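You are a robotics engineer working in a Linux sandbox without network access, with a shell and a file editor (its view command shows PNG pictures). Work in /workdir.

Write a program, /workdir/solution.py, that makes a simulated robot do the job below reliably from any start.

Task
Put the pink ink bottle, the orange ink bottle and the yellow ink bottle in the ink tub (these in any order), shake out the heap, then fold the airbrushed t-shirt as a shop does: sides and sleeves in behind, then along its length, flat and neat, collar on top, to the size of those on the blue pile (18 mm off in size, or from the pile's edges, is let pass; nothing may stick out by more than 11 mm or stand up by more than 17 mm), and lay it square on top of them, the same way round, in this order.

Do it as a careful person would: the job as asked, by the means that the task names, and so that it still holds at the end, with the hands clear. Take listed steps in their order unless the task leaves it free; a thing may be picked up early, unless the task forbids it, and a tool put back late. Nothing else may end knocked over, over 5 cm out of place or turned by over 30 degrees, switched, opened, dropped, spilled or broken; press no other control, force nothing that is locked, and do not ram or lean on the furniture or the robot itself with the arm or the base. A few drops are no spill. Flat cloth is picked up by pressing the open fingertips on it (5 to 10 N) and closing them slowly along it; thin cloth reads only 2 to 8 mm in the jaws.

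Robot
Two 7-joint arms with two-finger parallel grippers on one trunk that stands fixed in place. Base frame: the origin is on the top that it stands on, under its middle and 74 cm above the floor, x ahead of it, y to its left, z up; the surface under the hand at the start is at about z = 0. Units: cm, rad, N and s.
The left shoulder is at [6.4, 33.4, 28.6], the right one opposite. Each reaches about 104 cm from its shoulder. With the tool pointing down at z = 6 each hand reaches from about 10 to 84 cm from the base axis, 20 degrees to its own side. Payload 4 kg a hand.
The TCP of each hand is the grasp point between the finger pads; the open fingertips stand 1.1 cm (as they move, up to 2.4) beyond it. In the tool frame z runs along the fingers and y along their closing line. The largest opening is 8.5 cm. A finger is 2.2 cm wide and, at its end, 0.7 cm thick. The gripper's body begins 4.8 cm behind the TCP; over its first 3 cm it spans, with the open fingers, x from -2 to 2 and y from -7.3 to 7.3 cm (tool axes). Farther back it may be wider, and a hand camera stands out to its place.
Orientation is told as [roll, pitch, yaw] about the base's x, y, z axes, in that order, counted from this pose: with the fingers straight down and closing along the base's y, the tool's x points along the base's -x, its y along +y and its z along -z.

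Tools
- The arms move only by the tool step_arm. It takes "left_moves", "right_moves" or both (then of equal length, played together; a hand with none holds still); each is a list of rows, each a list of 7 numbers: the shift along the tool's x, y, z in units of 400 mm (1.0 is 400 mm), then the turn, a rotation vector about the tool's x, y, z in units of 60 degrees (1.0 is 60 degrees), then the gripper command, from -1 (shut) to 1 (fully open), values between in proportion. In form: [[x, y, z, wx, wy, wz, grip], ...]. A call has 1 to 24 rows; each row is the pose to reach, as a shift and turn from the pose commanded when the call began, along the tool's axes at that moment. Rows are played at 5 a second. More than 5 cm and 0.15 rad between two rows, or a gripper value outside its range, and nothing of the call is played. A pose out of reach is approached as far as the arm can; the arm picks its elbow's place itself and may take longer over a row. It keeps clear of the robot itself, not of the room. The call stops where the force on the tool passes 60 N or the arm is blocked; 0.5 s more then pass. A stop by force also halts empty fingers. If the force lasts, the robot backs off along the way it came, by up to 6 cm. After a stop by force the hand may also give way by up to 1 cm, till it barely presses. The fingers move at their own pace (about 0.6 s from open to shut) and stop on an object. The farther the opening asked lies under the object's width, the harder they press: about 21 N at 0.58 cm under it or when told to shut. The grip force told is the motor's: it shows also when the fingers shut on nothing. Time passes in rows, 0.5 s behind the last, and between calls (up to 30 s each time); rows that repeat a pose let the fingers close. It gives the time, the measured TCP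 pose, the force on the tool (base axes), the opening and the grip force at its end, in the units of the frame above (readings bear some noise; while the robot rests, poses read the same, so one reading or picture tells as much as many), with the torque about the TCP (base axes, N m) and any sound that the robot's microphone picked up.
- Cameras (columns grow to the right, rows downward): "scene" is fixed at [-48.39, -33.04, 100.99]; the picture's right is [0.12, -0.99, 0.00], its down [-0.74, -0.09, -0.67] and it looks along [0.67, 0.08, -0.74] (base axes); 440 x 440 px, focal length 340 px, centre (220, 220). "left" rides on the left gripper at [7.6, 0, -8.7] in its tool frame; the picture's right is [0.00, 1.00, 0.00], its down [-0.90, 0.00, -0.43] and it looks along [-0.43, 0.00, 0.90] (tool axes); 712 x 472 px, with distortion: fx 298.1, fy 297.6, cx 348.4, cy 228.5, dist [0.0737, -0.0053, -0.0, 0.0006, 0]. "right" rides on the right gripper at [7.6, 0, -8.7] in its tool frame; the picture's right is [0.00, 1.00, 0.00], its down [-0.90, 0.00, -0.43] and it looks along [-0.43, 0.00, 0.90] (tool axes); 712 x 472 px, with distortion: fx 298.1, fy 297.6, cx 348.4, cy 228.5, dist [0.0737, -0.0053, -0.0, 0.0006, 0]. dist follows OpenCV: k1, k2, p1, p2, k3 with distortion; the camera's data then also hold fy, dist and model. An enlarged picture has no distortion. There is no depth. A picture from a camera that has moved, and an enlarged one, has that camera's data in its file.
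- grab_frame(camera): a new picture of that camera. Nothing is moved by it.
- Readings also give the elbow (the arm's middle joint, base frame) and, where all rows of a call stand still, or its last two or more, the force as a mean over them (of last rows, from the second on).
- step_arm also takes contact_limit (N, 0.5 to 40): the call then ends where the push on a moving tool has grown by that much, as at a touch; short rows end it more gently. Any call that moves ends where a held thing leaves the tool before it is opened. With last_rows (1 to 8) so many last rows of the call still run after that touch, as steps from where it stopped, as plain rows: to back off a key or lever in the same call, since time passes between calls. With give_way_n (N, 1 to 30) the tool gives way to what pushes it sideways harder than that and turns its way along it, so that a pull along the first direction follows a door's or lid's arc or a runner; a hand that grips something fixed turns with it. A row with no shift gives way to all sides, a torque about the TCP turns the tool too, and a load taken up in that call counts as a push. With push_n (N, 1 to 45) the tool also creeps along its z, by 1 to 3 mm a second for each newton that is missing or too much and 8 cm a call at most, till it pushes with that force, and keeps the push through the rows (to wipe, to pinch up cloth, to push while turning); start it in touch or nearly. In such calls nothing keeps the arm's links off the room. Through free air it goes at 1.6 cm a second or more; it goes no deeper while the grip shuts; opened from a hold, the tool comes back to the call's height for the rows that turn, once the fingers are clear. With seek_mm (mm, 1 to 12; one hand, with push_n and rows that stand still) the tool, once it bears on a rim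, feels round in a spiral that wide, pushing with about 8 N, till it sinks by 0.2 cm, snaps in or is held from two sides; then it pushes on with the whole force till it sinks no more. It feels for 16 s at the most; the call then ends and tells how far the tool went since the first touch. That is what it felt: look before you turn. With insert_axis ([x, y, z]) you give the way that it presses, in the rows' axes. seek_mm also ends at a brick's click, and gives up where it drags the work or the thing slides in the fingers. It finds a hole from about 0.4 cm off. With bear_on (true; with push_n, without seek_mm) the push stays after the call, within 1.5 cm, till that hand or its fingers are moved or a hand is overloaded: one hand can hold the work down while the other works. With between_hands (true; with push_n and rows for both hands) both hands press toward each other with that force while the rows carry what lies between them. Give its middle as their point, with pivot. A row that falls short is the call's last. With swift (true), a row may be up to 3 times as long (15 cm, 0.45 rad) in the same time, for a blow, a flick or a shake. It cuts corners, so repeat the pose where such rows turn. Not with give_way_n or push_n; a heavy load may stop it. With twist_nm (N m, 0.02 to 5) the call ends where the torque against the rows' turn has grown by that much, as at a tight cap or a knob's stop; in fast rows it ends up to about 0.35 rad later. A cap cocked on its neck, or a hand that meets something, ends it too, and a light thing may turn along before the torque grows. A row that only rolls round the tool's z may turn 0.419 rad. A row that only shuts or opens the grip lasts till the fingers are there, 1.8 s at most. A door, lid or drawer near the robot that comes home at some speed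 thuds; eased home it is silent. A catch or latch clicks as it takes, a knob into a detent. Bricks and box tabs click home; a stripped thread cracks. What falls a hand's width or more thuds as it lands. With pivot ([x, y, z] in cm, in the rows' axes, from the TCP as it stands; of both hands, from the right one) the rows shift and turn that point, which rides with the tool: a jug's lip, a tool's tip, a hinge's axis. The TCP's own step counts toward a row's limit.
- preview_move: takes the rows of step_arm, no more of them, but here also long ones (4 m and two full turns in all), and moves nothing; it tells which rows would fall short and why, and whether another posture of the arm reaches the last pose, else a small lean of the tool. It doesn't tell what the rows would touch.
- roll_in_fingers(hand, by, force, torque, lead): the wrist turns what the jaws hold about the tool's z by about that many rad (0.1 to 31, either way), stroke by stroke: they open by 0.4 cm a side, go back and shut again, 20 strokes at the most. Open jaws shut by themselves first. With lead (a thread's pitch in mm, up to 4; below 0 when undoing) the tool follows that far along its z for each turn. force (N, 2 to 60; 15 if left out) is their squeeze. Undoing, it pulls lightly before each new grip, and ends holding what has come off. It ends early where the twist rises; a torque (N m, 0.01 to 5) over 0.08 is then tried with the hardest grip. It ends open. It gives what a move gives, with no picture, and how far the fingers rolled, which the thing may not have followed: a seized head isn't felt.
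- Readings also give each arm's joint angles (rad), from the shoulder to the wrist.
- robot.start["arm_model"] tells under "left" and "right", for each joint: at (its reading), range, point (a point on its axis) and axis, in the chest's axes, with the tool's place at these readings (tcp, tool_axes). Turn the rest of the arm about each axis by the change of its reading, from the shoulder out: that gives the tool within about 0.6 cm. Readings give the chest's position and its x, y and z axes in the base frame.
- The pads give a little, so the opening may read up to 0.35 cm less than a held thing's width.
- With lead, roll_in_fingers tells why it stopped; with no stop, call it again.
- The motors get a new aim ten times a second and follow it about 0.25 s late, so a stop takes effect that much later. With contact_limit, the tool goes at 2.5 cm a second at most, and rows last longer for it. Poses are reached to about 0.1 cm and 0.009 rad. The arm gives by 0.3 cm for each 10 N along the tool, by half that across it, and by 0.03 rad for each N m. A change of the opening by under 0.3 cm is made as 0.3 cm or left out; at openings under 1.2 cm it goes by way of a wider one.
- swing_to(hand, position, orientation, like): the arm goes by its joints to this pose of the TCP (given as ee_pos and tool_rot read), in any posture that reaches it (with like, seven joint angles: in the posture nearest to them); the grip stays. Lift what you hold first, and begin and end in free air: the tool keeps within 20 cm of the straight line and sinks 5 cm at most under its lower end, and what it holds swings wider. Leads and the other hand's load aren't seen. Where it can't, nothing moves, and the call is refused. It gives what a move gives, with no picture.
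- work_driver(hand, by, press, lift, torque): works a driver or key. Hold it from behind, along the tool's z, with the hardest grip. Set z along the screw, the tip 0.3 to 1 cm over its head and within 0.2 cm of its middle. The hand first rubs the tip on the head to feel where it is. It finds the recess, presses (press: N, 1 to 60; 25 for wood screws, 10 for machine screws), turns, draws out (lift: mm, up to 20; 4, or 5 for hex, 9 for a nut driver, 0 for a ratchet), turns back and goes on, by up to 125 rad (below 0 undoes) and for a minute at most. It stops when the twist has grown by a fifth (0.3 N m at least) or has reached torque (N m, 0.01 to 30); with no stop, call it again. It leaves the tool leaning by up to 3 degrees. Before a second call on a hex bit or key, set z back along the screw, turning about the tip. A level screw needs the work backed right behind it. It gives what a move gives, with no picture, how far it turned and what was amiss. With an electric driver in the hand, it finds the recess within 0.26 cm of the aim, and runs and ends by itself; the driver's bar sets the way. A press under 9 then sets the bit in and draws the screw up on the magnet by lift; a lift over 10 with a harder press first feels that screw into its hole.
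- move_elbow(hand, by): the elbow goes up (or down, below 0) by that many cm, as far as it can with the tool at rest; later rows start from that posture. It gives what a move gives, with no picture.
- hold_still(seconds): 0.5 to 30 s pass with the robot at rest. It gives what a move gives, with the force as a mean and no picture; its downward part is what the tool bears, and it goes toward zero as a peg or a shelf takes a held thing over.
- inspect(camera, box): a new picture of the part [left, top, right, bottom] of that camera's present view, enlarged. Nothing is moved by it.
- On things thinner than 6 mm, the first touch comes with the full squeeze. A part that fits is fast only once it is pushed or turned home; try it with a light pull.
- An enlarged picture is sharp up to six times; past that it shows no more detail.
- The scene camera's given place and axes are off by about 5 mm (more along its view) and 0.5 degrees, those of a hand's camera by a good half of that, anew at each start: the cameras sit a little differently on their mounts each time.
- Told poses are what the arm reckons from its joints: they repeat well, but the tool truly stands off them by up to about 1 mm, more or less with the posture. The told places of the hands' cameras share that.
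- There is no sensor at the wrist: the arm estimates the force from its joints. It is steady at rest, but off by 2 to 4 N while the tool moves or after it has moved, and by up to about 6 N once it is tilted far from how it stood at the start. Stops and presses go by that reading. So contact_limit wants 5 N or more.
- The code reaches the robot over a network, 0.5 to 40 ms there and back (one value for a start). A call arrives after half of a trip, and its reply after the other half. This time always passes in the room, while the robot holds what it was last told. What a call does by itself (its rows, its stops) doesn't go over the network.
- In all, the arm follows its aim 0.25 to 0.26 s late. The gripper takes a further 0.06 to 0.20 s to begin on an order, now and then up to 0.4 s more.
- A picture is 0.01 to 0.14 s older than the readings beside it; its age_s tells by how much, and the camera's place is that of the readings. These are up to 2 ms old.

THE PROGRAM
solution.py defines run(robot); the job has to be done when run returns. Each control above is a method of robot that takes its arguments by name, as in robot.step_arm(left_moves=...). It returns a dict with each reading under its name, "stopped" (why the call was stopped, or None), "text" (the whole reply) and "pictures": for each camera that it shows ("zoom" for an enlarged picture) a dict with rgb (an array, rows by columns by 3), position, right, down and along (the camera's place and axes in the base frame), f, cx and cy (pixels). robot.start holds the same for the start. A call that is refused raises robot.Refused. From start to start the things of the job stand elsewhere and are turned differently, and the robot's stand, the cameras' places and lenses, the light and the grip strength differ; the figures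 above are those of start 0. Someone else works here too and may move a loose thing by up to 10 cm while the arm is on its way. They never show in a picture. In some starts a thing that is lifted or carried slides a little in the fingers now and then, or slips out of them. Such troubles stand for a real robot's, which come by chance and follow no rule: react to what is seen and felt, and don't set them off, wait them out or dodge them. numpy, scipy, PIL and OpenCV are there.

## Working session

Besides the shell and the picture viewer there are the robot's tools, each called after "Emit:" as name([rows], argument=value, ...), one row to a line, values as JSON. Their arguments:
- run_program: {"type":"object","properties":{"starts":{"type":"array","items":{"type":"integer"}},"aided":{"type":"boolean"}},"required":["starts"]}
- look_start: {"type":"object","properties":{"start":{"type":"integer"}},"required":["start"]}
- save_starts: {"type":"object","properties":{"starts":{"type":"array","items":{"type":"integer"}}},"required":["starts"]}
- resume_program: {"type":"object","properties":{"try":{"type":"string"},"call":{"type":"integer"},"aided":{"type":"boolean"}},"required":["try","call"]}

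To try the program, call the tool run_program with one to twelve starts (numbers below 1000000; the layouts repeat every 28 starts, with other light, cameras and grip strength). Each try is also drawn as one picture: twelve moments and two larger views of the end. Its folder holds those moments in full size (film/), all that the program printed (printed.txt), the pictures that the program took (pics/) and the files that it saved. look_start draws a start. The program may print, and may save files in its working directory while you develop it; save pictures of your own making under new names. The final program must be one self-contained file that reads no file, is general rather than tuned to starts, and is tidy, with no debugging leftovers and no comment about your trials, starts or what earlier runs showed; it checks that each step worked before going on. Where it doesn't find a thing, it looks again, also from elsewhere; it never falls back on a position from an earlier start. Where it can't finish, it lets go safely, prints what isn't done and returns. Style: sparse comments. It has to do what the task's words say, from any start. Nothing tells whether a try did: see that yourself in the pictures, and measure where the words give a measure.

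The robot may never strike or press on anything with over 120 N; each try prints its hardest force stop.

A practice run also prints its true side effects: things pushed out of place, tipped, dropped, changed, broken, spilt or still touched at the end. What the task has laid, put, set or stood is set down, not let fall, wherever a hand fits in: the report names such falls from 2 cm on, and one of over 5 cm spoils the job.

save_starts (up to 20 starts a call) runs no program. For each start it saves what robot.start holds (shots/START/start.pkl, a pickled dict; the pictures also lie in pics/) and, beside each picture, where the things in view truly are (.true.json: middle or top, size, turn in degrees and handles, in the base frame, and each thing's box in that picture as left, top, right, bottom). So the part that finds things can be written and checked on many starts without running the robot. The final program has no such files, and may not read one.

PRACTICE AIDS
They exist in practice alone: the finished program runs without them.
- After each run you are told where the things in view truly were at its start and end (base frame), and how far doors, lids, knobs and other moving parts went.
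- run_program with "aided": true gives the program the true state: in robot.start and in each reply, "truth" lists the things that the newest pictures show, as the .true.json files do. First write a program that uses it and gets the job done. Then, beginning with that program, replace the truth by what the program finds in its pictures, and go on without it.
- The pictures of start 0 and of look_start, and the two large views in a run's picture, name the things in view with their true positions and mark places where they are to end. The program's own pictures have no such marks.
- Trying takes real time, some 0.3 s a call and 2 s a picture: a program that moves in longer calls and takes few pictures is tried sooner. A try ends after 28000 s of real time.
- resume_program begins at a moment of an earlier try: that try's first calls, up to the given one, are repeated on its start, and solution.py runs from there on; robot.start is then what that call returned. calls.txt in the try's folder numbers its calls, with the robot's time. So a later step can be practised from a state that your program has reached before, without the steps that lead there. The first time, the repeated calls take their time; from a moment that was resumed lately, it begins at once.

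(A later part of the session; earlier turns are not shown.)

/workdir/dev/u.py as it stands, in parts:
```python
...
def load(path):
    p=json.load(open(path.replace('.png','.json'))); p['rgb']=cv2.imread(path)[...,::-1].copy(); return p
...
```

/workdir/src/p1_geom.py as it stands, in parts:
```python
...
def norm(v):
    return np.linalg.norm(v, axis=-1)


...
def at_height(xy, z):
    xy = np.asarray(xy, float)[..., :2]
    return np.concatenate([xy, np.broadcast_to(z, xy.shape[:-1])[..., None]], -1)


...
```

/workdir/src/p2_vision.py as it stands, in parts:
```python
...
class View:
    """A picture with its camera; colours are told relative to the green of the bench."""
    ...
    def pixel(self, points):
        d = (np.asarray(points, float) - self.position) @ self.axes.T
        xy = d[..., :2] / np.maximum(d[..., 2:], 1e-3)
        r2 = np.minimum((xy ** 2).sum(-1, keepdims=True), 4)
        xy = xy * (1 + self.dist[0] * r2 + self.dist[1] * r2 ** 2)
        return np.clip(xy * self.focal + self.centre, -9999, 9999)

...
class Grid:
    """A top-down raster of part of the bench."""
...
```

```bash
cd /workdir; cat > dev/tile.py <<'E'
import sys,cv2,numpy as np,glob
# tile.py out cell cols files...
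out,cell,cols=sys.argv[1],int(sys.argv[2]),int(sys.argv[3]); ims=[]
for f in sys.argv[4:]:
    im=cv2.imread(f)
    c=np.zeros((cell,cell,3),np.uint8)
    if im is not None:
        k=cell/max(im.shape[:2]); im=cv2.resize(im,None,fx=k,fy=k,interpolation=cv2.INTER_AREA if k<1 else cv2.INTER_CUBIC)[:cell,:cell]; c[:im.shape[0],:im.shape[1]]=im
    cv2.putText(c,f.replace('runs/','').replace('start','').replace('.png','').replace('pics/','')[-30:],(2,12),0,.42,(0,255,255),1); ims.append(c)
while len(ims)%cols: ims.append(np.zeros_like(ims[0]))
cv2.imwrite(out,np.vstack([np.hstack(ims[i:i+cols]) for i in range(0,len(ims),cols)]))
E
python dev/tile.py dev/t.png 360 4 $(for s in 0 1 8 4; do for t in line0 line1 diag flat; do echo runs/005_start$s/o_$t.png; done; done); for s in 0 8; do grep -v '^{' runs/005_start$s/log.txt | cut -c1-230 | tail -n 62; done | head -70
```

```text
[66 t=126.9 R=549] grab  {'camera': 'right'} 
[67 t=126.9 R=550] insp  {'camera': 'right', 'box': [31, 0, 659, 328]} 
[68 t=126.9 R=550] grab  {'camera': 'scene'} 
SEEN line0 area 610 {'own_corners': [[51.9, -51.2, 0.2], [35.6, -53.6, 0.6], [29.2, -21.3, 1.1], [38.3, -40.1, 0.1]], 'neck': [27.8, -19.7, 0.2], 'lies_open': 0.36, 'top_z': 6.9}
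LENGTH 44.99999999999999
PLAN 1 19.4 {'right': array([ 54.01, -51.48,   2.22,  -0.79,  -0.  ,   0.  ,   4.  ])} [ 22.78 -15.35   2.1 ]
[69 t=132.5 R=559] step 9  |r [53.91, -51.55, 11.29] F[1.6, -0.8, -1.0] w4.05 
[70 t=133.7 R=563] step 3  |r [53.97, -51.6, 2.89] F[0.4, 0.2, 1.1] w4.05 
[71 t=135.0 R=575] step 4 {'push_n': 7} |r [53.97, -51.56, 2.59] F[-1.6, 1.5, 6.7] w4.05 
[72 t=142.3 R=642] step 9 {'push_n': 7} |r [54.02, -51.66, 2.81] F[-0.9, -2.0, 6.9] w0.65 
[73 t=144.2 R=659] step 1  |r [53.96, -51.51, 6.2] F[0.9, 0.7, 1.7] w0.45 
[74 t=149.2 R=696] step 22  |r [55.72, -71.78, 73.41] F[-0.9, 0.9, -0.6] w0.45 
[75 t=149.2 R=697] grab  {'camera': 'scene'} 
HANG {'own_corners': [[58.6, -73.3, 69.3], [60.6, -76.5, 55.2], [52.9, -71.9, 24.8], [52.3, -78.2, 33.0]], 'neck': [60.4, -67.6, 25.4], 'corners': [[48.8, -74.0, 47.6], [52.9, -79.4, 33.9], [63.4, -71.4, 28.9], [58.6, -64.8, 25.0]
[76 t=154.5 R=740] step 24  |r [22.6, -15.39, 3.05] F[2.1, 0.0, 2.4] w0.45 
[77 t=157.0 R=756] step 6  |r [22.67, -15.43, 12.1] F[1.1, 0.5, 1.6] w8.53 
[78 t=159.4 R=759] step 6  |l [34.16, 13.86, 26.02] F[-2.3, 0.8, -1.4] w8.53 
[79 t=161.9 R=762] step 10  |r [37.28, -46.27, 37.85] F[-0.1, -0.3, 0.6] w8.53 
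[80 t=161.9 R=763] grab  {'camera': 'right'} 
[81 t=161.9 R=764] insp  {'camera': 'right', 'box': [21, 0, 609, 351]} 
[82 t=161.9 R=765] grab  {'camera': 'scene'} 
SEEN line1 area 534 {'own_corners': [[23.7, -19.0, 1.3], [32.5, -29.6, 2.6], [36.7, -50.0, 0.1], [34.3, -50.4, 0.8]], 'neck': [40.6, -40.3, 0.2], 'lies_open': 0.3, 'top_z': 5.6}
LENGTH 43.85544435985115
PLAN diag 14.2 {'left': array([ 21.63, -16.76,   2.22,  -1.18,  -0.  ,   0.  ,   4.  ]), 'right': array([ 42.95, -49.29,   2.22,  -0.96,  -0.  ,   0.  ,   4.  ])} [ 16.78 -36.35   2.88] 38.89867426381194
[83 t=166.9 R=772] step 8  |l [21.59, -16.85, 11.16] F[-1.5, -0.4, 0.0] w4.0 
[84 t=169.7 R=775] step 11  |r [42.92, -49.39, 11.01] F[0.7, 1.1, 2.6] w4.0 
[85 t=170.8 R=781] step 3  |l [21.6, -16.85, 2.86] F[-1.2, 0.3, 1.1] w4.0 |r [42.97, -49.3, 2.76] F[0.3, 1.4, 2.8] w4.05 
[86 t=172.1 R=793] step 4 {'push_n': 7} |l [21.64, -16.89, 2.65] F[-2.3, 2.1, 6.6] w4.05 |r [43.0, -49.29, 2.51] F[-0.9, 1.0, 6.0] w4.05 
[87 t=180.2 R=886] step 9 {'push_n': 7} |l [21.71, -16.97, 2.89] F[0.1, 0.7, 7.1] w1.0 |r [43.01, -49.35, 2.66] F[1.9, 0.9, 7.0] w0.68 
[88 t=180.9 R=900] step 1  |l [21.68, -16.8, 6.36] F[-0.7, -0.6, -0.6] w0.95 |r [42.88, -49.28, 6.34] F[-0.1, 2.0, 0.7] w0.6 
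[89 t=185.6 R=969] step 20  |l [61.64, -28.06, 49.24] F[-2.0, 0.6, -1.1] w0.88 |r [51.8, -65.44, 49.7] F[-0.6, 1.9, -2.0] w0.47 
[90 t=188.8 R=1013] step 8 {'swift': True} |l [61.58, -28.07, 49.3] F[-3.4, 2.3, -1.7] w0.88 |r [51.75, -65.43, 49.68] F[0.3, 0.6, -0.6] w0.47 
[91 t=188.8 R=1014] grab  {'camera': 'scene'} 
HANG {'own_corners': [[61.1, -30.9, 49.9], [62.0, -43.1, 45.2], [52.4, -66.0, 42.1], [48.5, -61.5, 40.7]], 'neck': [54.2, -65.0, 32.2], 'corners': [[48.7, -65.3, 43.1], [54.8, -67.4, 35.5], [64.6, -27.6, 47.4], [62.7, -27.1, 48.0]
[92 t=192.8 R=1054] step 17  |l [21.85, -17.54, 3.16] F[2.8, 0.7, 6.1] w0.8 |r [11.88, -55.17, 3.27] F[1.2, 0.0, 2.3] w0.47 
[93 t=196.3 R=1081] step 6  |l [21.66, -17.49, 11.87] F[-0.6, 1.3, 0.4] w8.53 |r [11.81, -55.21, 12.28] F[-0.1, 2.4, 0.8] w8.47 
[94 t=198.7 R=1084] step 8  |l [31.47, -32.19, 37.66] F[-1.5, 0.5, 0.1] w8.53 
[95 t=198.7 R=1085] grab  {'camera': 'left'} 
[96 t=198.7 R=1087] insp  {'camera': 'left', 'box': [128, 0, 609, 431]} 
[97 t=198.7 R=1088] grab  {'camera': 'scene'} 
SEEN diag area 542 {'own_corners': [[22.1, -19.7, 3.3], [22.9, -31.7, 4.9], [13.6, -54.9, 0.7], [10.9, -51.0, 0.9]], 'neck': [24.9, -57.8, 0.2], 'lies_open': 0.31, 'top_z': 5.2}
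NOPLAN top no place to lay the shirt
PLAN flat hem -3.4 {'left': array([ 21.04, -20.81,   2.39,  -2.34,  -0.31,  -0.32,   4.  ]), 'right': array([ 21.44, -32.18,   2.39,   0.32,  -0.43,  -0.14,   4.  ])} [58.78 26.65  6.81] 10.97474613583773
[98 t=208.4 R=1103] step 11  |l [21.08, -20.77, 11.25] F[0.2, -0.1, 3.0] w4.0 
[99 t=211.2 R=1106] step 9  |l [11.84, -0.51, 25.91] F[-0.6, 0.0, 1.0] w8.53 
[100 t=216.6 R=1112] step 24  |r [21.33, -32.18, 11.29] F[1.1, 0.6, 0.4] w4.0 
[101 t=219.4 R=1125] step 10  |l [21.09, -20.9, 3.22] F[0.3, 2.0, 6.4] w4.12 |r [21.44, -32.16, 3.18] F[0.1, 0.7, 6.7] w4.05 
[102 t=220.7 R=1137] step 4 {'push_n': 7} |l [21.11, -20.94, 3.19] F[0.4, 1.8, 6.5] w4.12 |r [21.44, -32.16, 3.17] F[0.3, 0.4, 7.4] w4.05 
[103 t=224.4 R=1185] step 9 {'push_n': 7} |l [21.25, -20.98, 3.44] F[0.3, -1.0, 9.0] w0.75 |r [21.39, -32.1, 3.23] F[-2.0, 2.3, 6.5] w0.35 
[104 t=225.1 R=1197] step 1  |l [21.12, -20.72, 7.18] F[-1.3, -0.1, 0.1] w0.68 |r [21.45, -32.13, 7.01] F[0.2, 0.2, -0.1] w0.33 
[105 t=230.6 R=1260] step 24  |l [12.72, 5.84, 59.07] F[-1.0, 1.8, 1.5] w0.65 |r [18.21, -3.06, 58.66] F[-0.3, -0.6, -0.1] w0.33 
[106 t=233.4 R=1289] step 8 {'swift': True} |l [12.77, 5.87, 59.1] F[-1.7, 0.6, 1.5] w0.65 |r [18.22, -3.13, 58.68] F[1.4, -0.7, -1.3] w0.33 
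[107 t=233.4 R=1290] grab  {'camera': 'scene'} 
HANG {'own_corners': [[13.3, 6.1, 54.5], [18.4, -3.5, 59.5], [12.7, -1.7, 20.5], [19.5, -6.1, 34.6]], 'neck': [19.9, 6.2, 27.7], 'corners': [[11.7, -5.1, 20.9], [26.8, -7.7, 36.2], [22.8, 5.9, 28.9], [12.2, 10.9, 55.5]]}
[108 t=238.2 R=1335] step 20  |l [55.78, 31.73, 3.59] F[-0.9, -1.4, 2.9] w0.65 |r [61.62, 21.86, 3.1] F[-1.3, -0.5, 0.8] w0.33 
[109 t=240.7 R=1352] step 6  |l [55.75, 31.65, 12.46] F[-1.4, 0.4, -0.2] w8.53 |r [61.61, 21.82, 12.09] F[0.4, 0.9, -0.9] w8.53 
[110 t=243.8 R=1356] step 9  |r [53.84, -12.7, 25.98] F[0.4, 0.1, -0.1] w8.53 
[111 t=247.5 R=1360] step 12  |l [29.69, 8.52, 49.96] F[-1.5, 0.4, -2.3] w8.53 
[112 t=247.5 R=1361] grab  {'camera': 'left'} 
[113 t=247.5 R=1363] insp  {'camera': 'left', 'box': [106, 0, 578, 453]} 
[114 t=247.5 R=1363] grab  {'camera': 'scene'} 
SEEN flat area 543 {'own_corners': [[57.9, 33.5, 0.4], [64.3, 22.8, 3.6], [29.5, 12.3, 0.5], [47.1, 10.9, 5.3]], 'neck': [39.6, 15.1, 0.3], 'lies_open': 0.31, 'top_z': 5.4}
[65 t=123.9 R=573] insp  {'camera': 'right', 'box': [0, 0, 657, 291]} 
[66 t=123.9 R=574] grab  {'camera': 'scene'} 
SEEN line0 area 522 {'own_corners': [[45.8, -39.8, 0.2], [57.6, -51.4, 0.4], [46.6, -57.4, 0.1], [41.7, -39.1, 0.1]], 'neck': [38.6, -44.0, 0.2], 'lies_open': 0.26, 'top_z': 6.5}
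LENGTH 33.781651824622195
PLAN 1 19.5 {'right': array([ 46.8 , -55.45,   1.86,  -1.  ,  -0.  ,   0.  ,   6.  ])} [ 23.   -10.     2.09]
[67 t=128.6 R=580] step 9  |r [46.89, -55.4, 10.74] F[-1.1, -0.9, -1.0] w6.0 
[68 t=129.7 R=584] step 3  |r [46.82, -55.43, 2.42] F[0.5, -0.6, 0.5] w6.0 
[69 t=131.0 R=595] step 4 {'push_n': 7} |r [46.86, -55.42, 2.03] F[-1.1, -0.1, 7.2] w6.03 
```

View /workdir/dev/t.png

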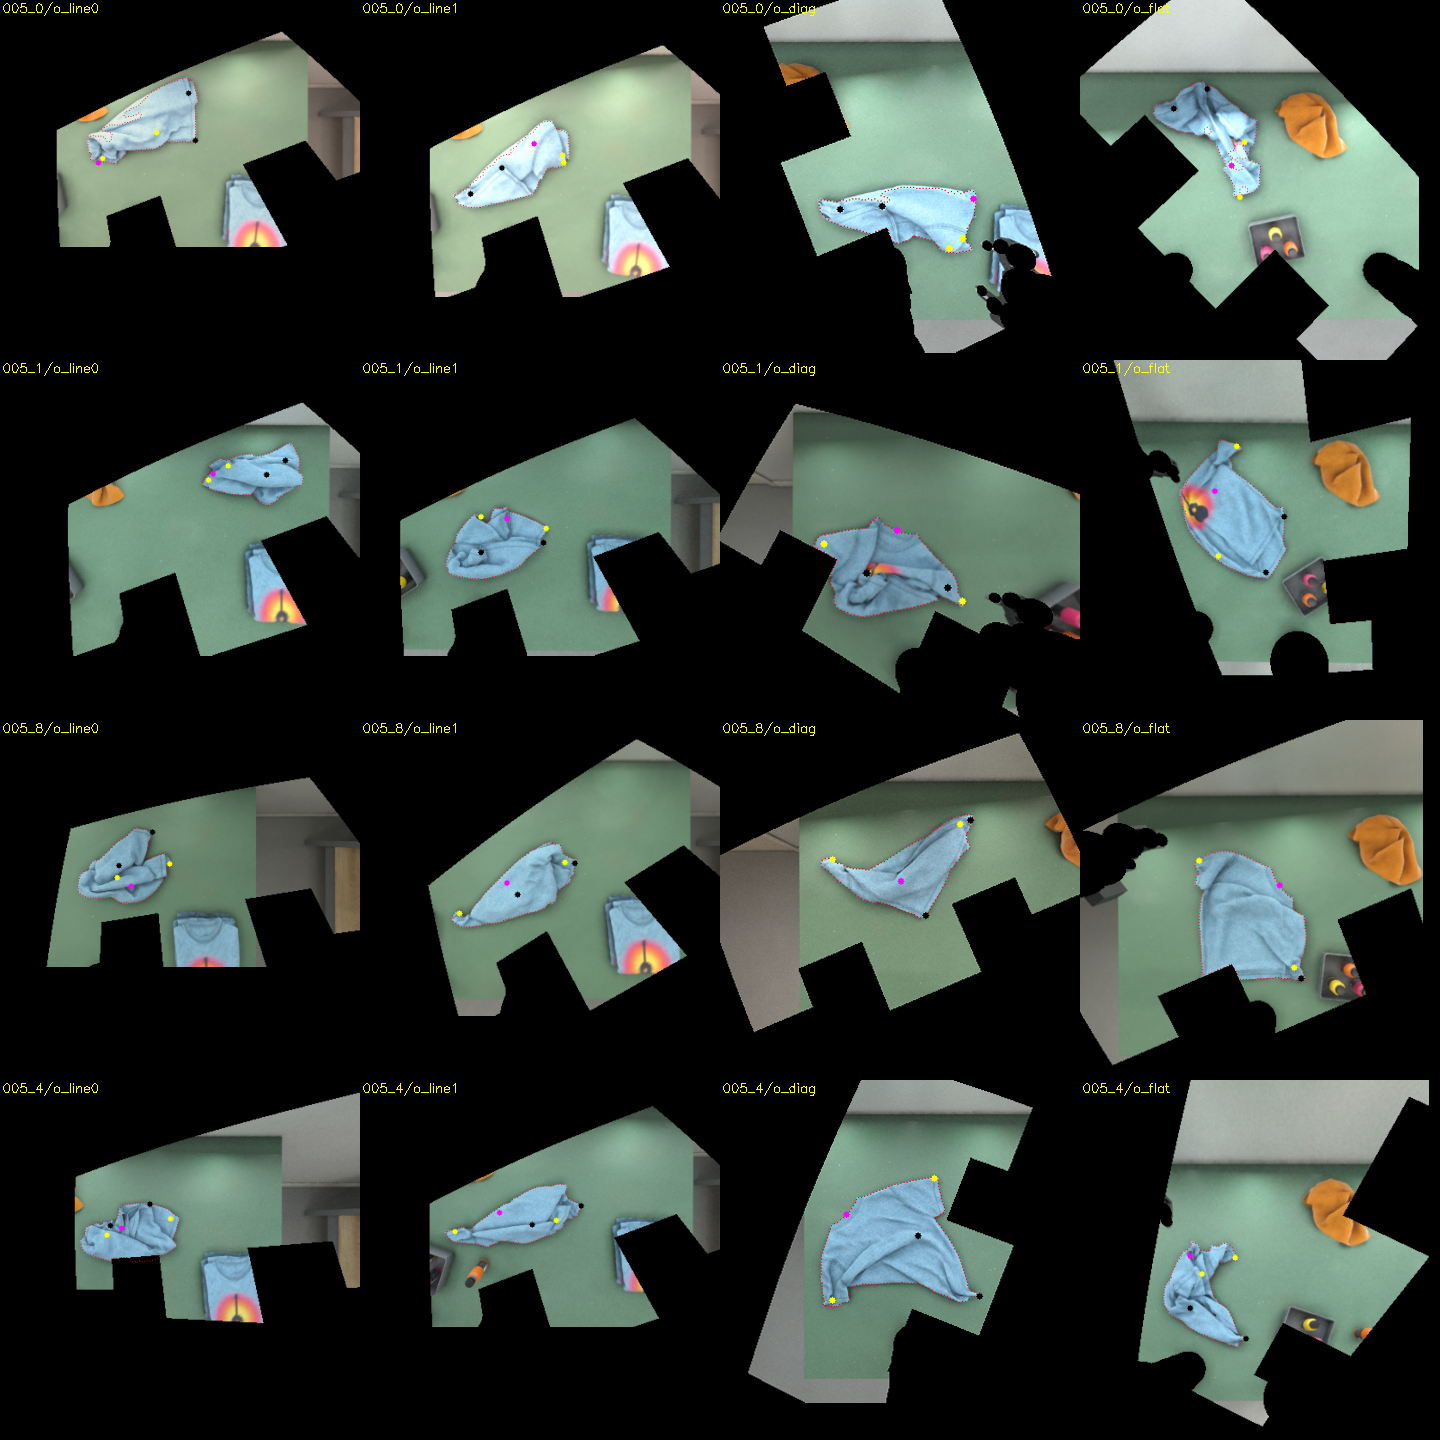

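```bash
cd /workdir; python dev/tile.py dev/t.png 300 4 $(for s in 17 5 3 2 24 14; do for t in line0 line1 diag flat; do echo runs/005_start$s/o_$t.png; done; done); python - <<'E'
import glob,re,numpy as np,ast
D=[]
for f in sorted(glob.glob('runs/005_*/log.txt')):
    L=open(f).read().split('\n'); ws=[]
    for i,l in enumerate(L):
        if l.startswith(('SEEN','HANG')) and '{' in l:
            t=ast.literal_eval(l[l.index('{'):]); P=np.array(t['own_corners']+[t['neck']]); D.append(np.linalg.norm(P[:,None]-P,axis=-1))
        if re.match(r'\[.*\] step 1  \|',l) and ('step 9' in L[i-1]): ws.append(re.findall(r' w([\d.]+)',l))
    print(f[9:17],L[0][9:75],ws,[l[:60] for l in L if l.startswith(('MISSED','FAILED','NOPLAN'))], [l[l.index('STOP'):][:90] for l in L if 'STOP' in l and 'changed by' not in l], re.findall(r'R=(\d+)','\n'.join(L))[-1])
print(np.max(D,0).round(1))
E
grep -n -A12 'BOTTLE orange' runs/005_start4/log.txt | cut -c1-220
```

```text
start0/l 'mode': 'push', 'd': 0, 'o': 4.0, 'heap': 'neck', 'hold': 'top', ' [['0.53'], ['0.45'], ['0.95', '0.6'], ['0.68', '0.33']] ['NOPLAN top no place to lay the shirt'] [] 1363
start1/l 'mode': 'pos', 'd': 0.15, 'o': 4.0, 'heap': 'neck', 'hold': 'hem', [['0.67'], ['0.65'], ['0.72', '0.53'], ['0.29', '0.72']] [] ['STOP stopped in row 9 (right hand): the held thing left the tool; the commanded pose is no'] 1390
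start13/ 'mode': 'push', 'd': 0, 'o': 6.0, 'heap': 'far', 'hold': 'hem', 'd [] [] ['STOP stopped in row 10 (left hand): the arm was blocked (forearm on something outside); th', 'STOP stopped in row 2 (left hand): the arm was blocked (upper arm on something outside); t'] 240
start14/ 'mode': 'push', 'd': 0, 'o': 5.0, 'heap': 'side2', 'hold': 'hem',  [['0.81'], ['0.43'], ['0.41', '0.35'], ['0.51', '0.35']] [] [] 1451
start17/ 'mode': 'pos', 'd': 0.15, 'o': 6.0, 'heap': 'far', 'hold': 'top',  [['0.6'], ['0.32'], ['0.48', '0.4'], ['0.36', '0.68']] ['NOPLAN top no place to lay the shirt'] [] 1204
start2/l 'mode': 'pos', 'd': 0.15, 'o': 6.0, 'heap': 'far', 'hold': 'top',  [['0.0'], ['0.0'], ['0.68'], ['0.4', '0.5'], ['0.43', '0.5']] ['MISSED 0.0'] [] 1291
start20/ 'mode': 'pos', 'd': 0.15, 'o': 4.0, 'heap': 'neck', 'hold': 'hem', [['0.68'], ['0.43']] [] [] 843
start24/ 'mode': 'pos', 'd': 0.0, 'o': 5.0, 'heap': 'side', 'hold': 'top',  [['0.65'], ['0.4'], ['0.61', '0.43'], ['0.25', '0.72']] [] [] 1457
start3/l 'mode': 'push', 'd': 0, 'o': 4.0, 'heap': 'neck', 'hold': 'top', ' [['0.44'], ['0.44'], ['0.4', '0.64'], ['0.52', '0.36']] [] [] 1499
start4/l 'mode': 'push', 'd': 0, 'o': 5.0, 'heap': 'side2', 'hold': 'hem',  [['0.71'], ['0.59'], ['0.68', '0.4'], ['0.47', '0.37']] [] ['STOP stopped in row 3 (left hand): the held thing left the tool; the commanded pose is now'] 1483
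start5/l 'mode': 'pos', 'd': 0.0, 'o': 5.0, 'heap': 'side', 'hold': 'top',  [['0.53'], ['0.35'], ['0.4', '0.47']] ['NOPLAN top no place to lay the shirt', 'NOPLAN hem no place to lay the shirt'] [] 1070
start8/l 'mode': 'push', 'd': 0, 'o': 6.0, 'heap': 'far', 'hold': 'hem', 'd [['0.69'], ['0.84'], ['0.57', '0.84'], ['0.57', '0.57']] [] [] 1334
[[ 0.  32.5 56.3 40.2 51.1]
 [32.5  0.  39.8 57.5 49.8]
 [56.3 39.8  0.  52.1 29.2]
 [40.2 57.5 52.1  0.  28.4]
 [51.1 49.8 29.2 28.4  0. ]]
37:BOTTLE orange ink bottle left 3.5 3.2 [ 17.2  -23.9    7.     0.31  -0.29  -0.09   6.  ] [16.57 -0.92  7.4  -1.14 -0.13  0.27  5.  ]
38-[29 t=51.7 R=147] step 13  |l [17.16, -23.92, 20.03] F[-1.8, -1.0, -1.4] w8.53 
39-[30 t=51.7 R=150] grab  {'camera': 'left'} 
40-  now [17.2, -23.9, 5.0] [ 17.2 -23.9]
41-[31 t=55.1 R=154] step 10  |l [17.2, -23.93, 6.97] F[-1.4, -1.0, -1.7] w3.56 
42-[32 t=56.3 R=156] step 3  |l [17.21, -23.92, 20.56] F[-1.8, -0.9, -1.9] w0.0 STOP stopped in row 3 (left hand): the held thing left the tool; the commanded pose is now the measured one
43-[33 t=59.5 R=159] step 13  |l [16.66, -0.86, 20.44] F[-2.2, -0.7, -0.4] w0.0 
44-[34 t=59.5 R=160] grab  {'camera': 'left'} 
45-[35 t=59.5 R=161] grab  {'camera': 'scene'} 
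46-  held [17.4, -23.9, 5.0] 0 {'name': 'ink tub inside', 'top': [17.8, -4.9, 0.4], 'size': [14.0, 12.0], 'yaw': -108.0}
47-[36 t=61.0 R=164] step 3  |l [16.62, -0.91, 9.92] F[-0.5, -0.8, -1.6] w0.0 
48-[37 t=63.1 R=170] step 8 {'contact_limit': 6} |l [16.6, -0.85, 6.85] F[-0.9, -0.6, -1.1] w0.0 
49-[38 t=66.4 R=177] step 9  |l [16.62, -0.92, 19.81] F[-2.7, -0.6, -0.7] w8.53 [ WARN:0@0.019] global loadsave.cpp:275 findDecoder imread_('runs/005_start17/o_flat.png'): can't open/read file: check file path/integrity
[ WARN:0@0.027] global loadsave.cpp:275 findDecoder imread_('runs/005_start5/o_flat.png'): can't open/read file: check file path/integrity
```

View /workdir/dev/t.png

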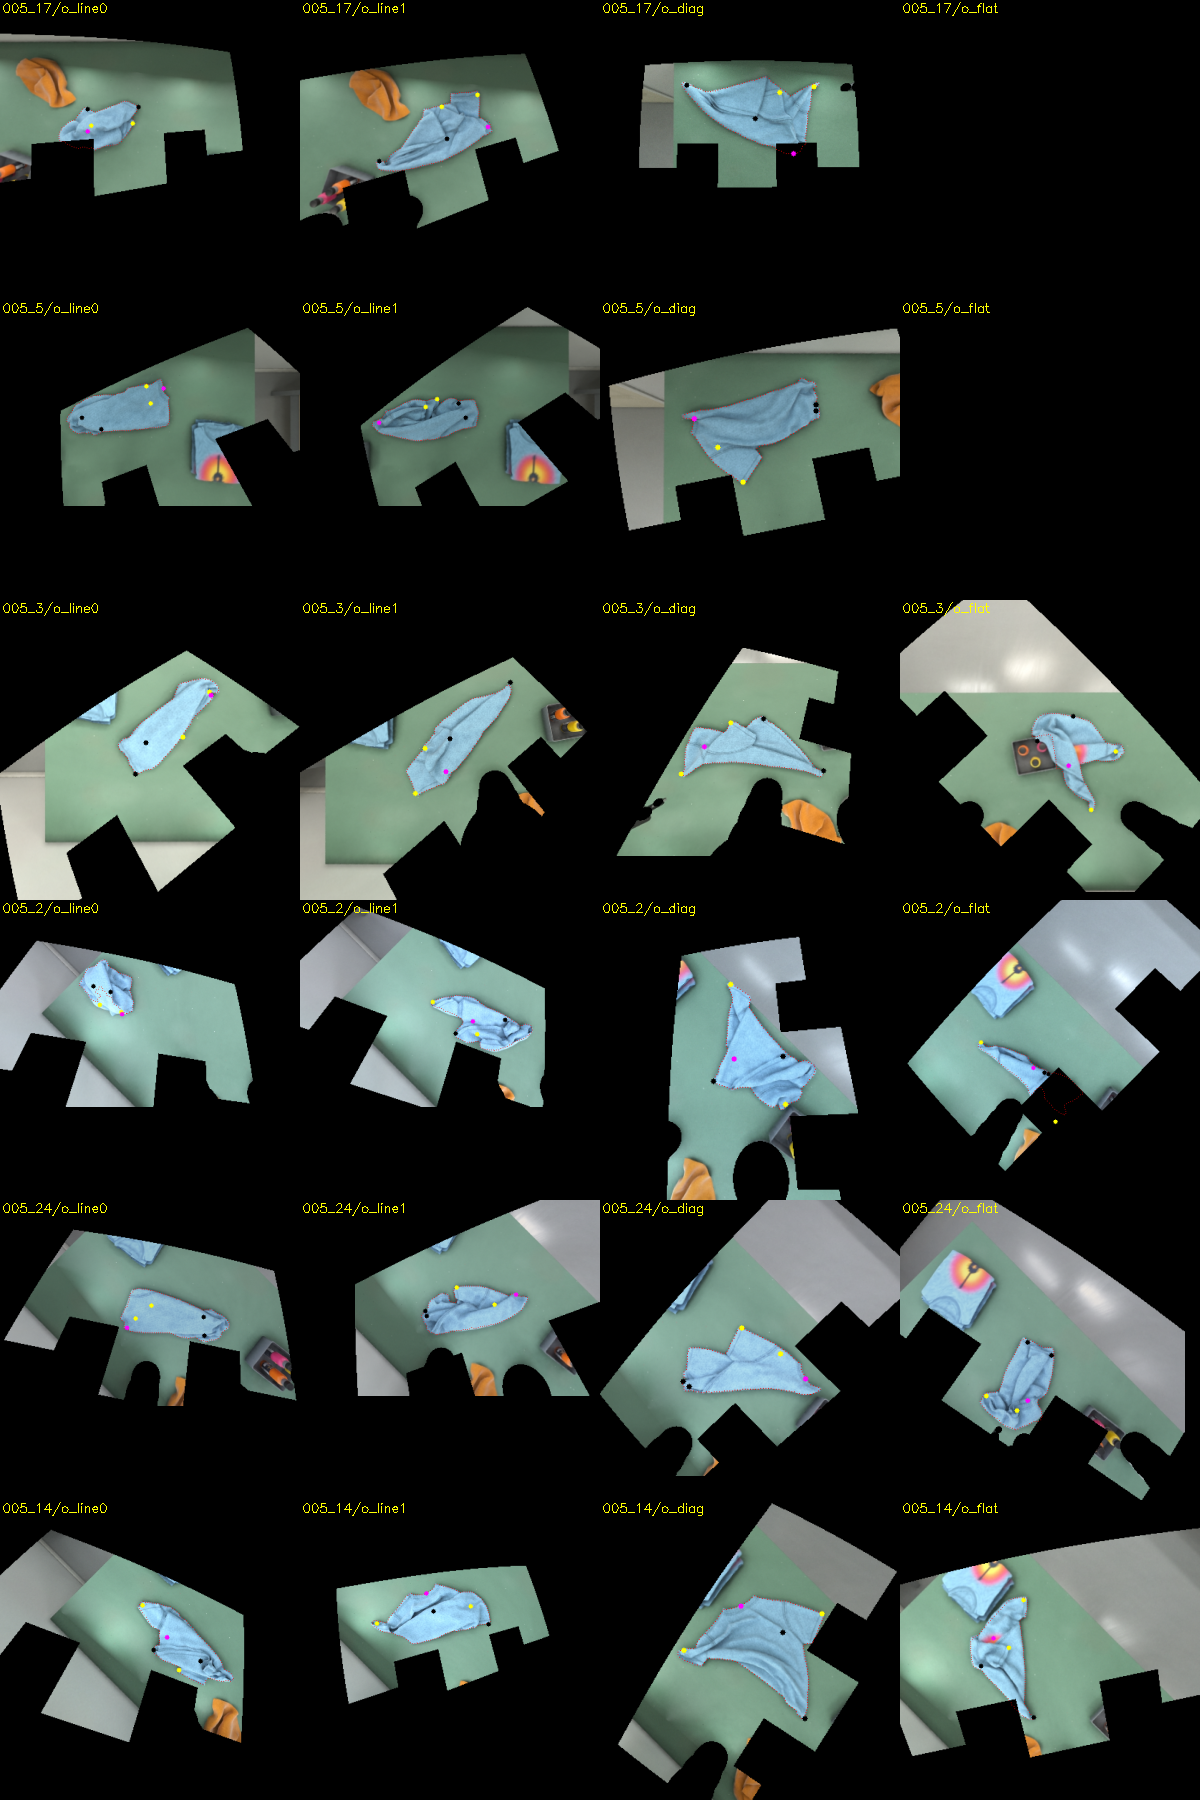

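```bash
cd /workdir; ls runs/005_start14/pics | grep png | tr '\n' ' '; for s in 14 4 1 8; do grep -B1 HANG runs/005_start$s/log.txt | grep grab | cut -c1-12 | tr '\n' ' '; echo; done; head -5 runs/005_start14/calls.txt | cut -c1-200; tail -4 runs/005_start14/calls.txt | cut -c1-200
```

```text
000_left.png 000_right.png 000_scene.png 003_left.png 004_right.png 007_right.png 011_right.png 014_left.png 016_left.png 020_left.png 024_left.png 025_left.png 026_zoom.png 029_left.png 034_left.png 035_scene.png 040_left.png 042_left.png 047_left.png 048_scene.png 053_left.png 055_left.png 060_left.png 061_scene.png 066_left.png 069_left.png 070_zoom.png 071_scene.png 082_scene.png 087_left.png 088_zoom.png 089_scene.png 099_scene.png 104_left.png 105_zoom.png 106_scene.png 120_scene.png 124_right.png 125_zoom.png 126_scene.png 138_scene.png 143_right.png 144_zoom.png 145_scene.png [65 t=134.0  [79 t=166.5  [96 t=215.2  [112 t=260.5 
[64 t=118.6  [77 t=151.8  [93 t=194.5  [110 t=240.3 
[65 t=132.7  [78 t=166.4  [94 t=209.3  [110 t=256.4 
[60 t=111.8  [73 t=146.0  [91 t=199.2  [107 t=235.6 
1 6.4 s step_arm
2 6.5 s grab_frame
3 6.5 s grab_frame
4 12.2 s step_arm
5 12.2 s grab_frame
116 274.1 s step_arm
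117 274.1 s grab_frame
118 274.2 s inspect
119 274.2 s grab_frame
```

```bash
cd /workdir; P=runs/005_start14/pics; python dev/tile.py dev/t.png 480 3 $P/070_zoom.png $P/088_zoom.png $P/105_zoom.png $P/099_scene.png $P/120_scene.png $P/125_zoom.png $(ls runs/005_start8/pics/*zoom.png | tail -1) $(ls runs/005_start1/pics/*zoom.png | tail -1) $(ls runs/005_start4/pics/*zoom.png | tail -2 | head -1)
```

```text
(no output)
```

View /workdir/dev/t.png

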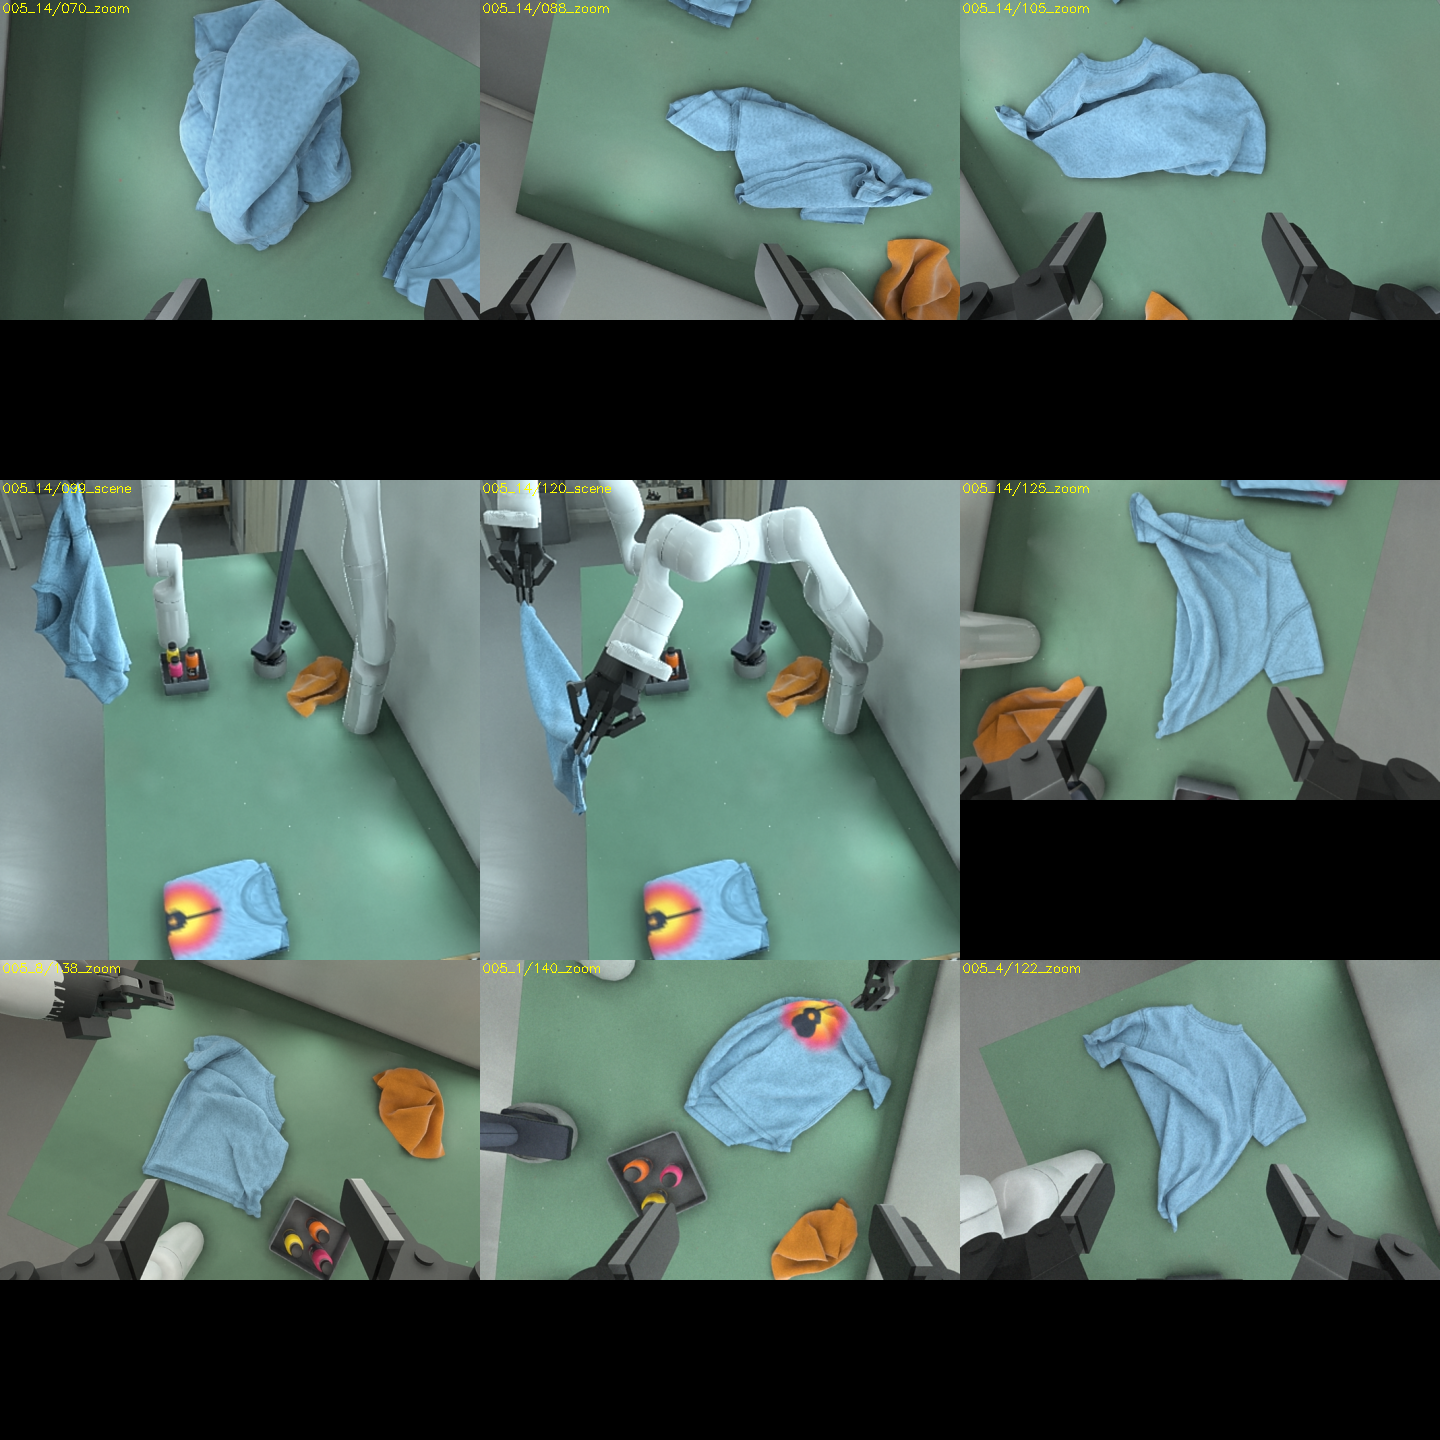

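```bash
cd /workdir; tail -n 32 runs/005_start13/log.txt | grep -v '^ ' | cut -c1-260 | head -22; grep BENCH runs/005_*/log.txt | cut -c10-80; cat runs/005_start14/pics/125_zoom.json | tr -d ' \n' | cut -c1-500; cat > dev/lib.py <<'E'
import pickle,time,json,sys,glob,re,os,ast
def parts(*names): return ''.join(open(f'/workdir/src/{f}.py').read() for f in names)
def pic(path):
    import cv2
    p=json.load(open(path.replace('.png','.json'))); p['rgb']=cv2.imread(path)[...,::-1].copy(); return p
E
python - <<'E'
import sys; sys.path.insert(0,'dev')
from lib import *
exec(parts('p1_geom','p2_vision'))
ims=[]
for s,f in ((14,'125'),(4,'122')):
    t=pickle.load(open(f'runs/005_start{s}/s_diag.pkl','rb'))['truth']; print(t['own_corners'],t['neck'])
    v=View(pic(f'runs/005_start{s}/pics/{f}_zoom.png'))
    g=Grid([t['neck'][:2]],32,.08)
    uv=v.pixel(at_height(g.xy,.3)).astype(np.float32)
    im=cv2.remap(v.rgb,uv[...,0],uv[...,1],cv2.INTER_CUBIC)
    for p in t['own_corners']+[t['neck']]:
        i=((np.array(p[:2])-g.origin)/g.cell).astype(int); cv2.circle(im,(int(i[1]),int(i[0])),3,(255,0,0),-1)
    ims.append(im)
cv2.imwrite('dev/t.png',np.hstack(ims)[...,::-1])
E
```

```text
[43 t=82.4 R=191] step 9  |r [21.9, 20.8, 7.01] F[0.5, 1.6, -1.3] w3.53 
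[44 t=83.5 R=192] step 3  |r [21.84, 20.75, 20.55] F[-0.8, 1.5, -0.9] w3.53 
[45 t=86.2 R=195] step 11  |r [27.47, 7.37, 20.45] F[0.6, 2.1, 0.6] w3.53 
[46 t=86.2 R=197] grab  {'camera': 'right'} 
[47 t=86.2 R=197] grab  {'camera': 'scene'} 
[48 t=87.4 R=199] step 3  |r [27.5, 7.31, 9.95] F[-0.1, 0.3, -0.5] w3.53 
[49 t=89.7 R=206] step 8 {'contact_limit': 6} |r [27.53, 7.36, 7.44] F[-0.2, 2.0, 0.3] w3.53 STOP stopped in row 8 (right hand): the force on the tool changed by as much as was asked; the commanded pose now l
[50 t=92.8 R=211] step 9  |r [27.5, 7.35, 20.42] F[-0.5, 1.5, -1.6] w8.47 
[51 t=92.8 R=214] grab  {'camera': 'right'} 
[52 t=100.3 R=230] step 13  |l [15.98, 65.05, 25.95] F[-0.9, 0.4, -0.3] w8.47 STOP stopped in row 10 (left hand): the arm was blocked (forearm on something outside); the commanded pose is now t
[53 t=103.2 R=233] step 8  |l [-3.74, 75.01, 26.0] F[-0.1, -0.2, -1.5] w8.47 
[54 t=103.2 R=234] grab  {'camera': 'left'} 
[55 t=103.2 R=235] insp  {'camera': 'left', 'box': [241, 95, 581, 441]} 
[56 t=103.2 R=236] grab  {'camera': 'scene'} 
SEEN heap area 347 {'own_corners': [[-13.1, 80.1, 0.2], [-7.0, 75.6, 0.1], [-5.2, 66.2, 0.8], [-12.9, 71.8, 1.3]], 'neck': [-5.1, 65.3, 0.4], 'lies_open': 0.19, 'top_z': 8.6}
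PLAN 0 17.7 {'left': array([-12.22,  84.78,   1.97,   2.01,  -0.06,   0.14,   6.  ])} [32.5 33.5  5.5]
[57 t=105.5 R=240] step 5  |l [-4.82, 76.18, 24.39] F[0.8, 0.2, 0.1] w7.49 STOP stopped in row 2 (left hand): the arm was blocked (upper arm on something outside); the commanded pose is now 
Traceback (most recent call last):
<run_path>.Failed: the left arm did not get there (stopped in row 2 (left hand): the arm was blocked (upper arm on something outside); the commanded pose is now the measured one)

start0/log.txt:BENCH [ 30.08 -10.81   1.58] [164.71  79.88] [-1]
start1/log.txt:BENCH [ 34.5  -15.75   1.57] [163.5  80. ] [-1]
start13/log.txt:BENCH [15.25 16.25  1.57] [163.5  79.5] [1]
start14/log.txt:BENCH [14.87  0.12  0.79] [164.76  80.26] [1]
start17/log.txt:BENCH [ 29.6  -21.01   1.57] [164.21  80.31] [-1]
start2/log.txt:BENCH [1.22 7.31 0.78] [163.39  80.83] [1]
start20/log.txt:BENCH [15.25 16.    1.57] [164.   79.5] [1]
start24/log.txt:BENCH [8.   1.   0.79] [164.05  80.61] [1]
start3/log.txt:BENCH [15.25 16.25  1.57] [163.5  79.5] [1]
start4/log.txt:BENCH [ 33.75 -16.     1.57] [164.   80.5] [-1]
start5/log.txt:BENCH [34.25 -5.75  1.57] [164.5  80.5] [-1]
start8/log.txt:BENCH [34.   -6.    1.57] [164.  82.] [-1]
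{"position":[36.07,13.84,48.77],"right":[0.8438,-0.5368,-0.0012],"down":[-0.5362,-0.8429,0.0455],"along":[-0.0255,-0.0377,-0.999],"f":345.4,"cx":340.3,"cy":255.2,"age_s":0.043}Traceback (most recent call last):
  File "<stdin>", line 6, in <module>
TypeError: list indices must be integers or slices, not str
```

View /workdir/dev/t.png

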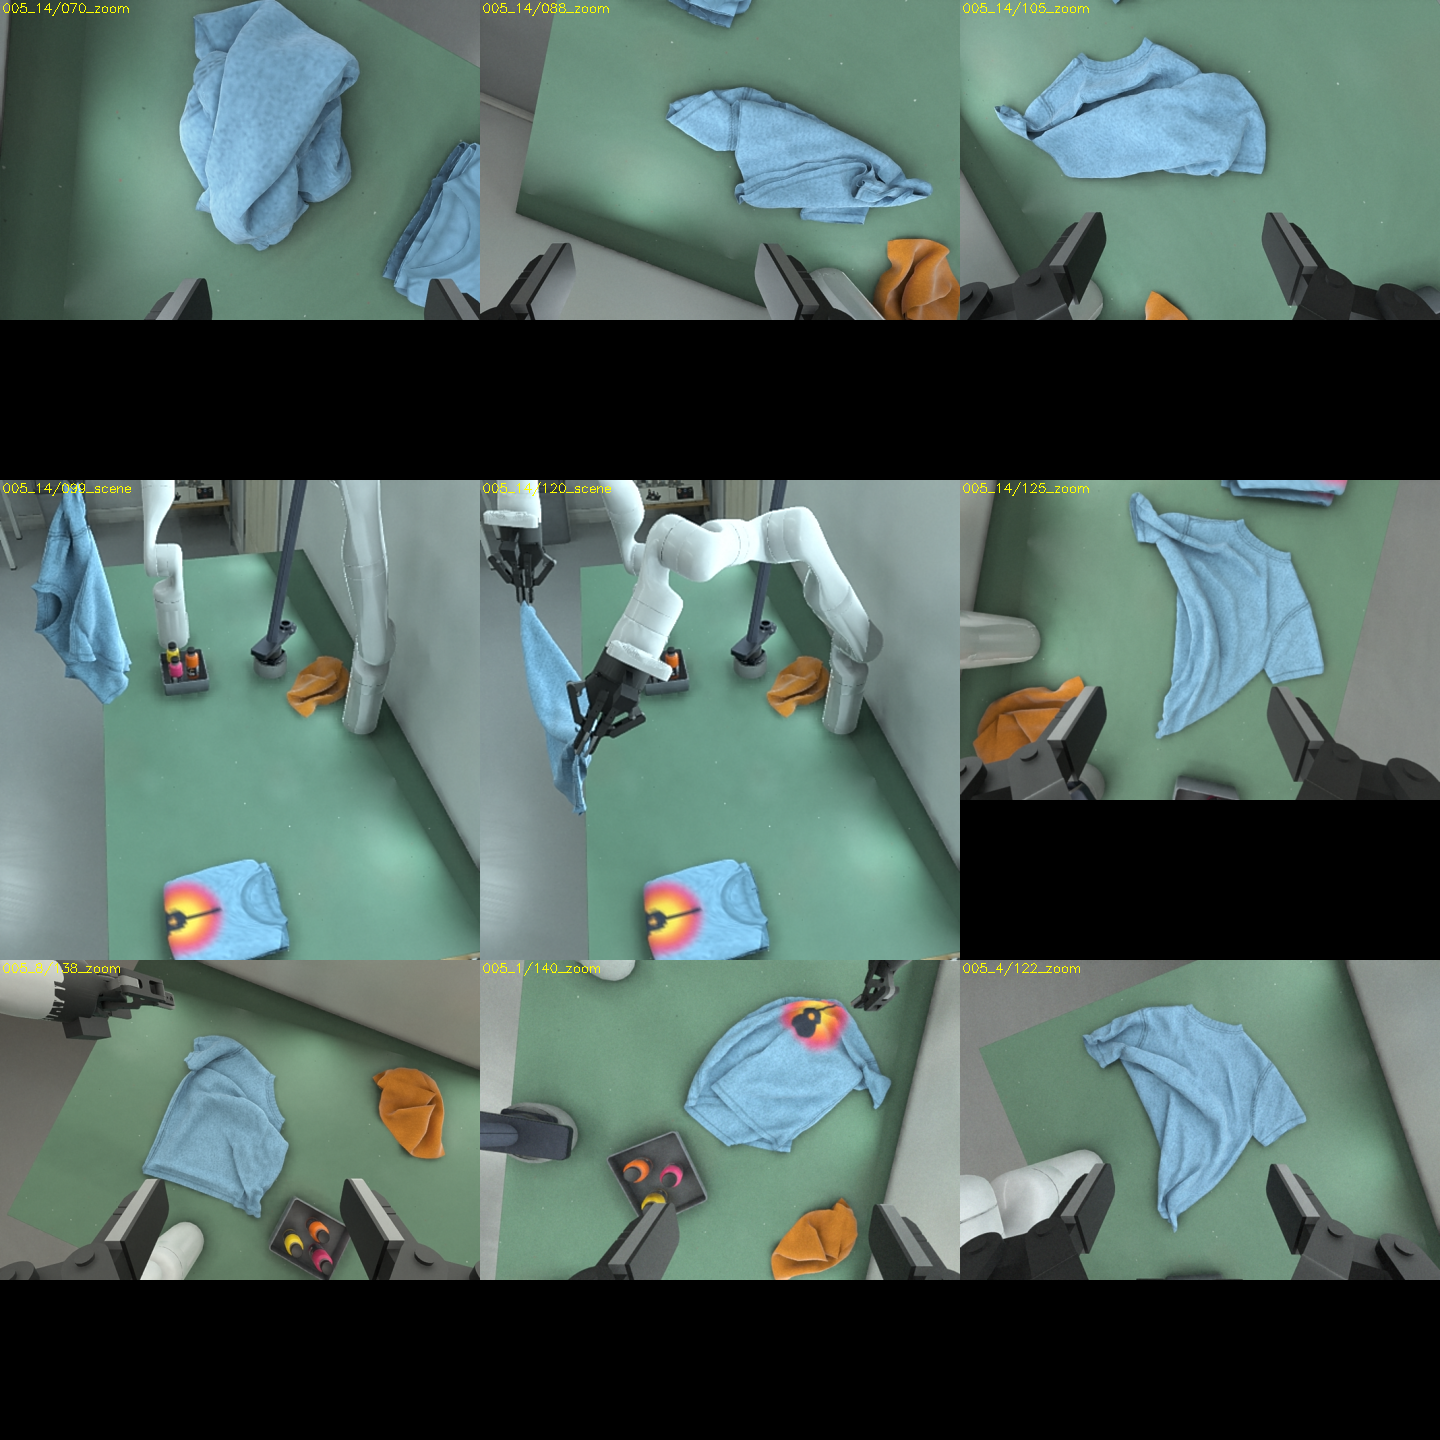

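```bash
cd /workdir; grep 'SEEN diag' runs/005_start{14,4}/log.txt | cut -c1-260; python - <<'E'
import sys; sys.path.insert(0,'dev')
from lib import *
exec(parts('p1_geom','p2_vision'))
ims=[]
for s,f in ((14,'125'),(4,'122')):
    t=pickle.load(open(f'runs/005_start{s}/s_diag.pkl','rb'))['truth']; t=t[0] if isinstance(t,list) else t
    v=View(pic(f'runs/005_start{s}/pics/{f}_zoom.png'))
    g=Grid([np.mean(t['own_corners'],0)[:2]],32,.08)
    uv=v.pixel(at_height(g.xy,.3)).astype(np.float32)
    im=cv2.remap(v.rgb,uv[...,0],uv[...,1],cv2.INTER_CUBIC)
    for p in t['own_corners']+[t['neck']]:
        i=((np.array(p[:2])-g.origin)/g.cell).astype(int); cv2.circle(im,(int(i[1]),int(i[0])),3,(255,0,0),-1)
    ims.append(im[:800,:800])
cv2.imwrite('dev/t.png',np.hstack(ims)[...,::-1])
E
ls runs/005_start13/film; python dev/tile.py dev/t2.png 440 3 runs/005_start13/film/{09,10,11}*.png
```

```text
runs/005_start14/log.txt:SEEN diag area 1055 {'own_corners': [[19.9, 0.5, 0.2], [50.1, 8.2, 0.1], [43.8, 43.0, 1.0], [56.7, -5.5, 0.9]], 'neck': [59.4, 22.8, 0.4], 'lies_open': 0.57, 'top_z': 4.3}
runs/005_start4/log.txt:SEEN diag area 1123 {'own_corners': [[20.0, 13.4, 1.0], [38.0, 31.7, 0.2], [19.0, 57.0, 2.5], [55.3, 26.9, 0.7]], 'neck': [44.5, 52.9, 0.2], 'lies_open': 0.61, 'top_z': 3.8}
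00_0s.png
01_12s.png
02_23s.png
03_44s.png
04_50s.png
05_57s.png
06_71s.png
07_73s.png
08_86s.png
09_93s.png
10_100s.png
11_106s.png
```

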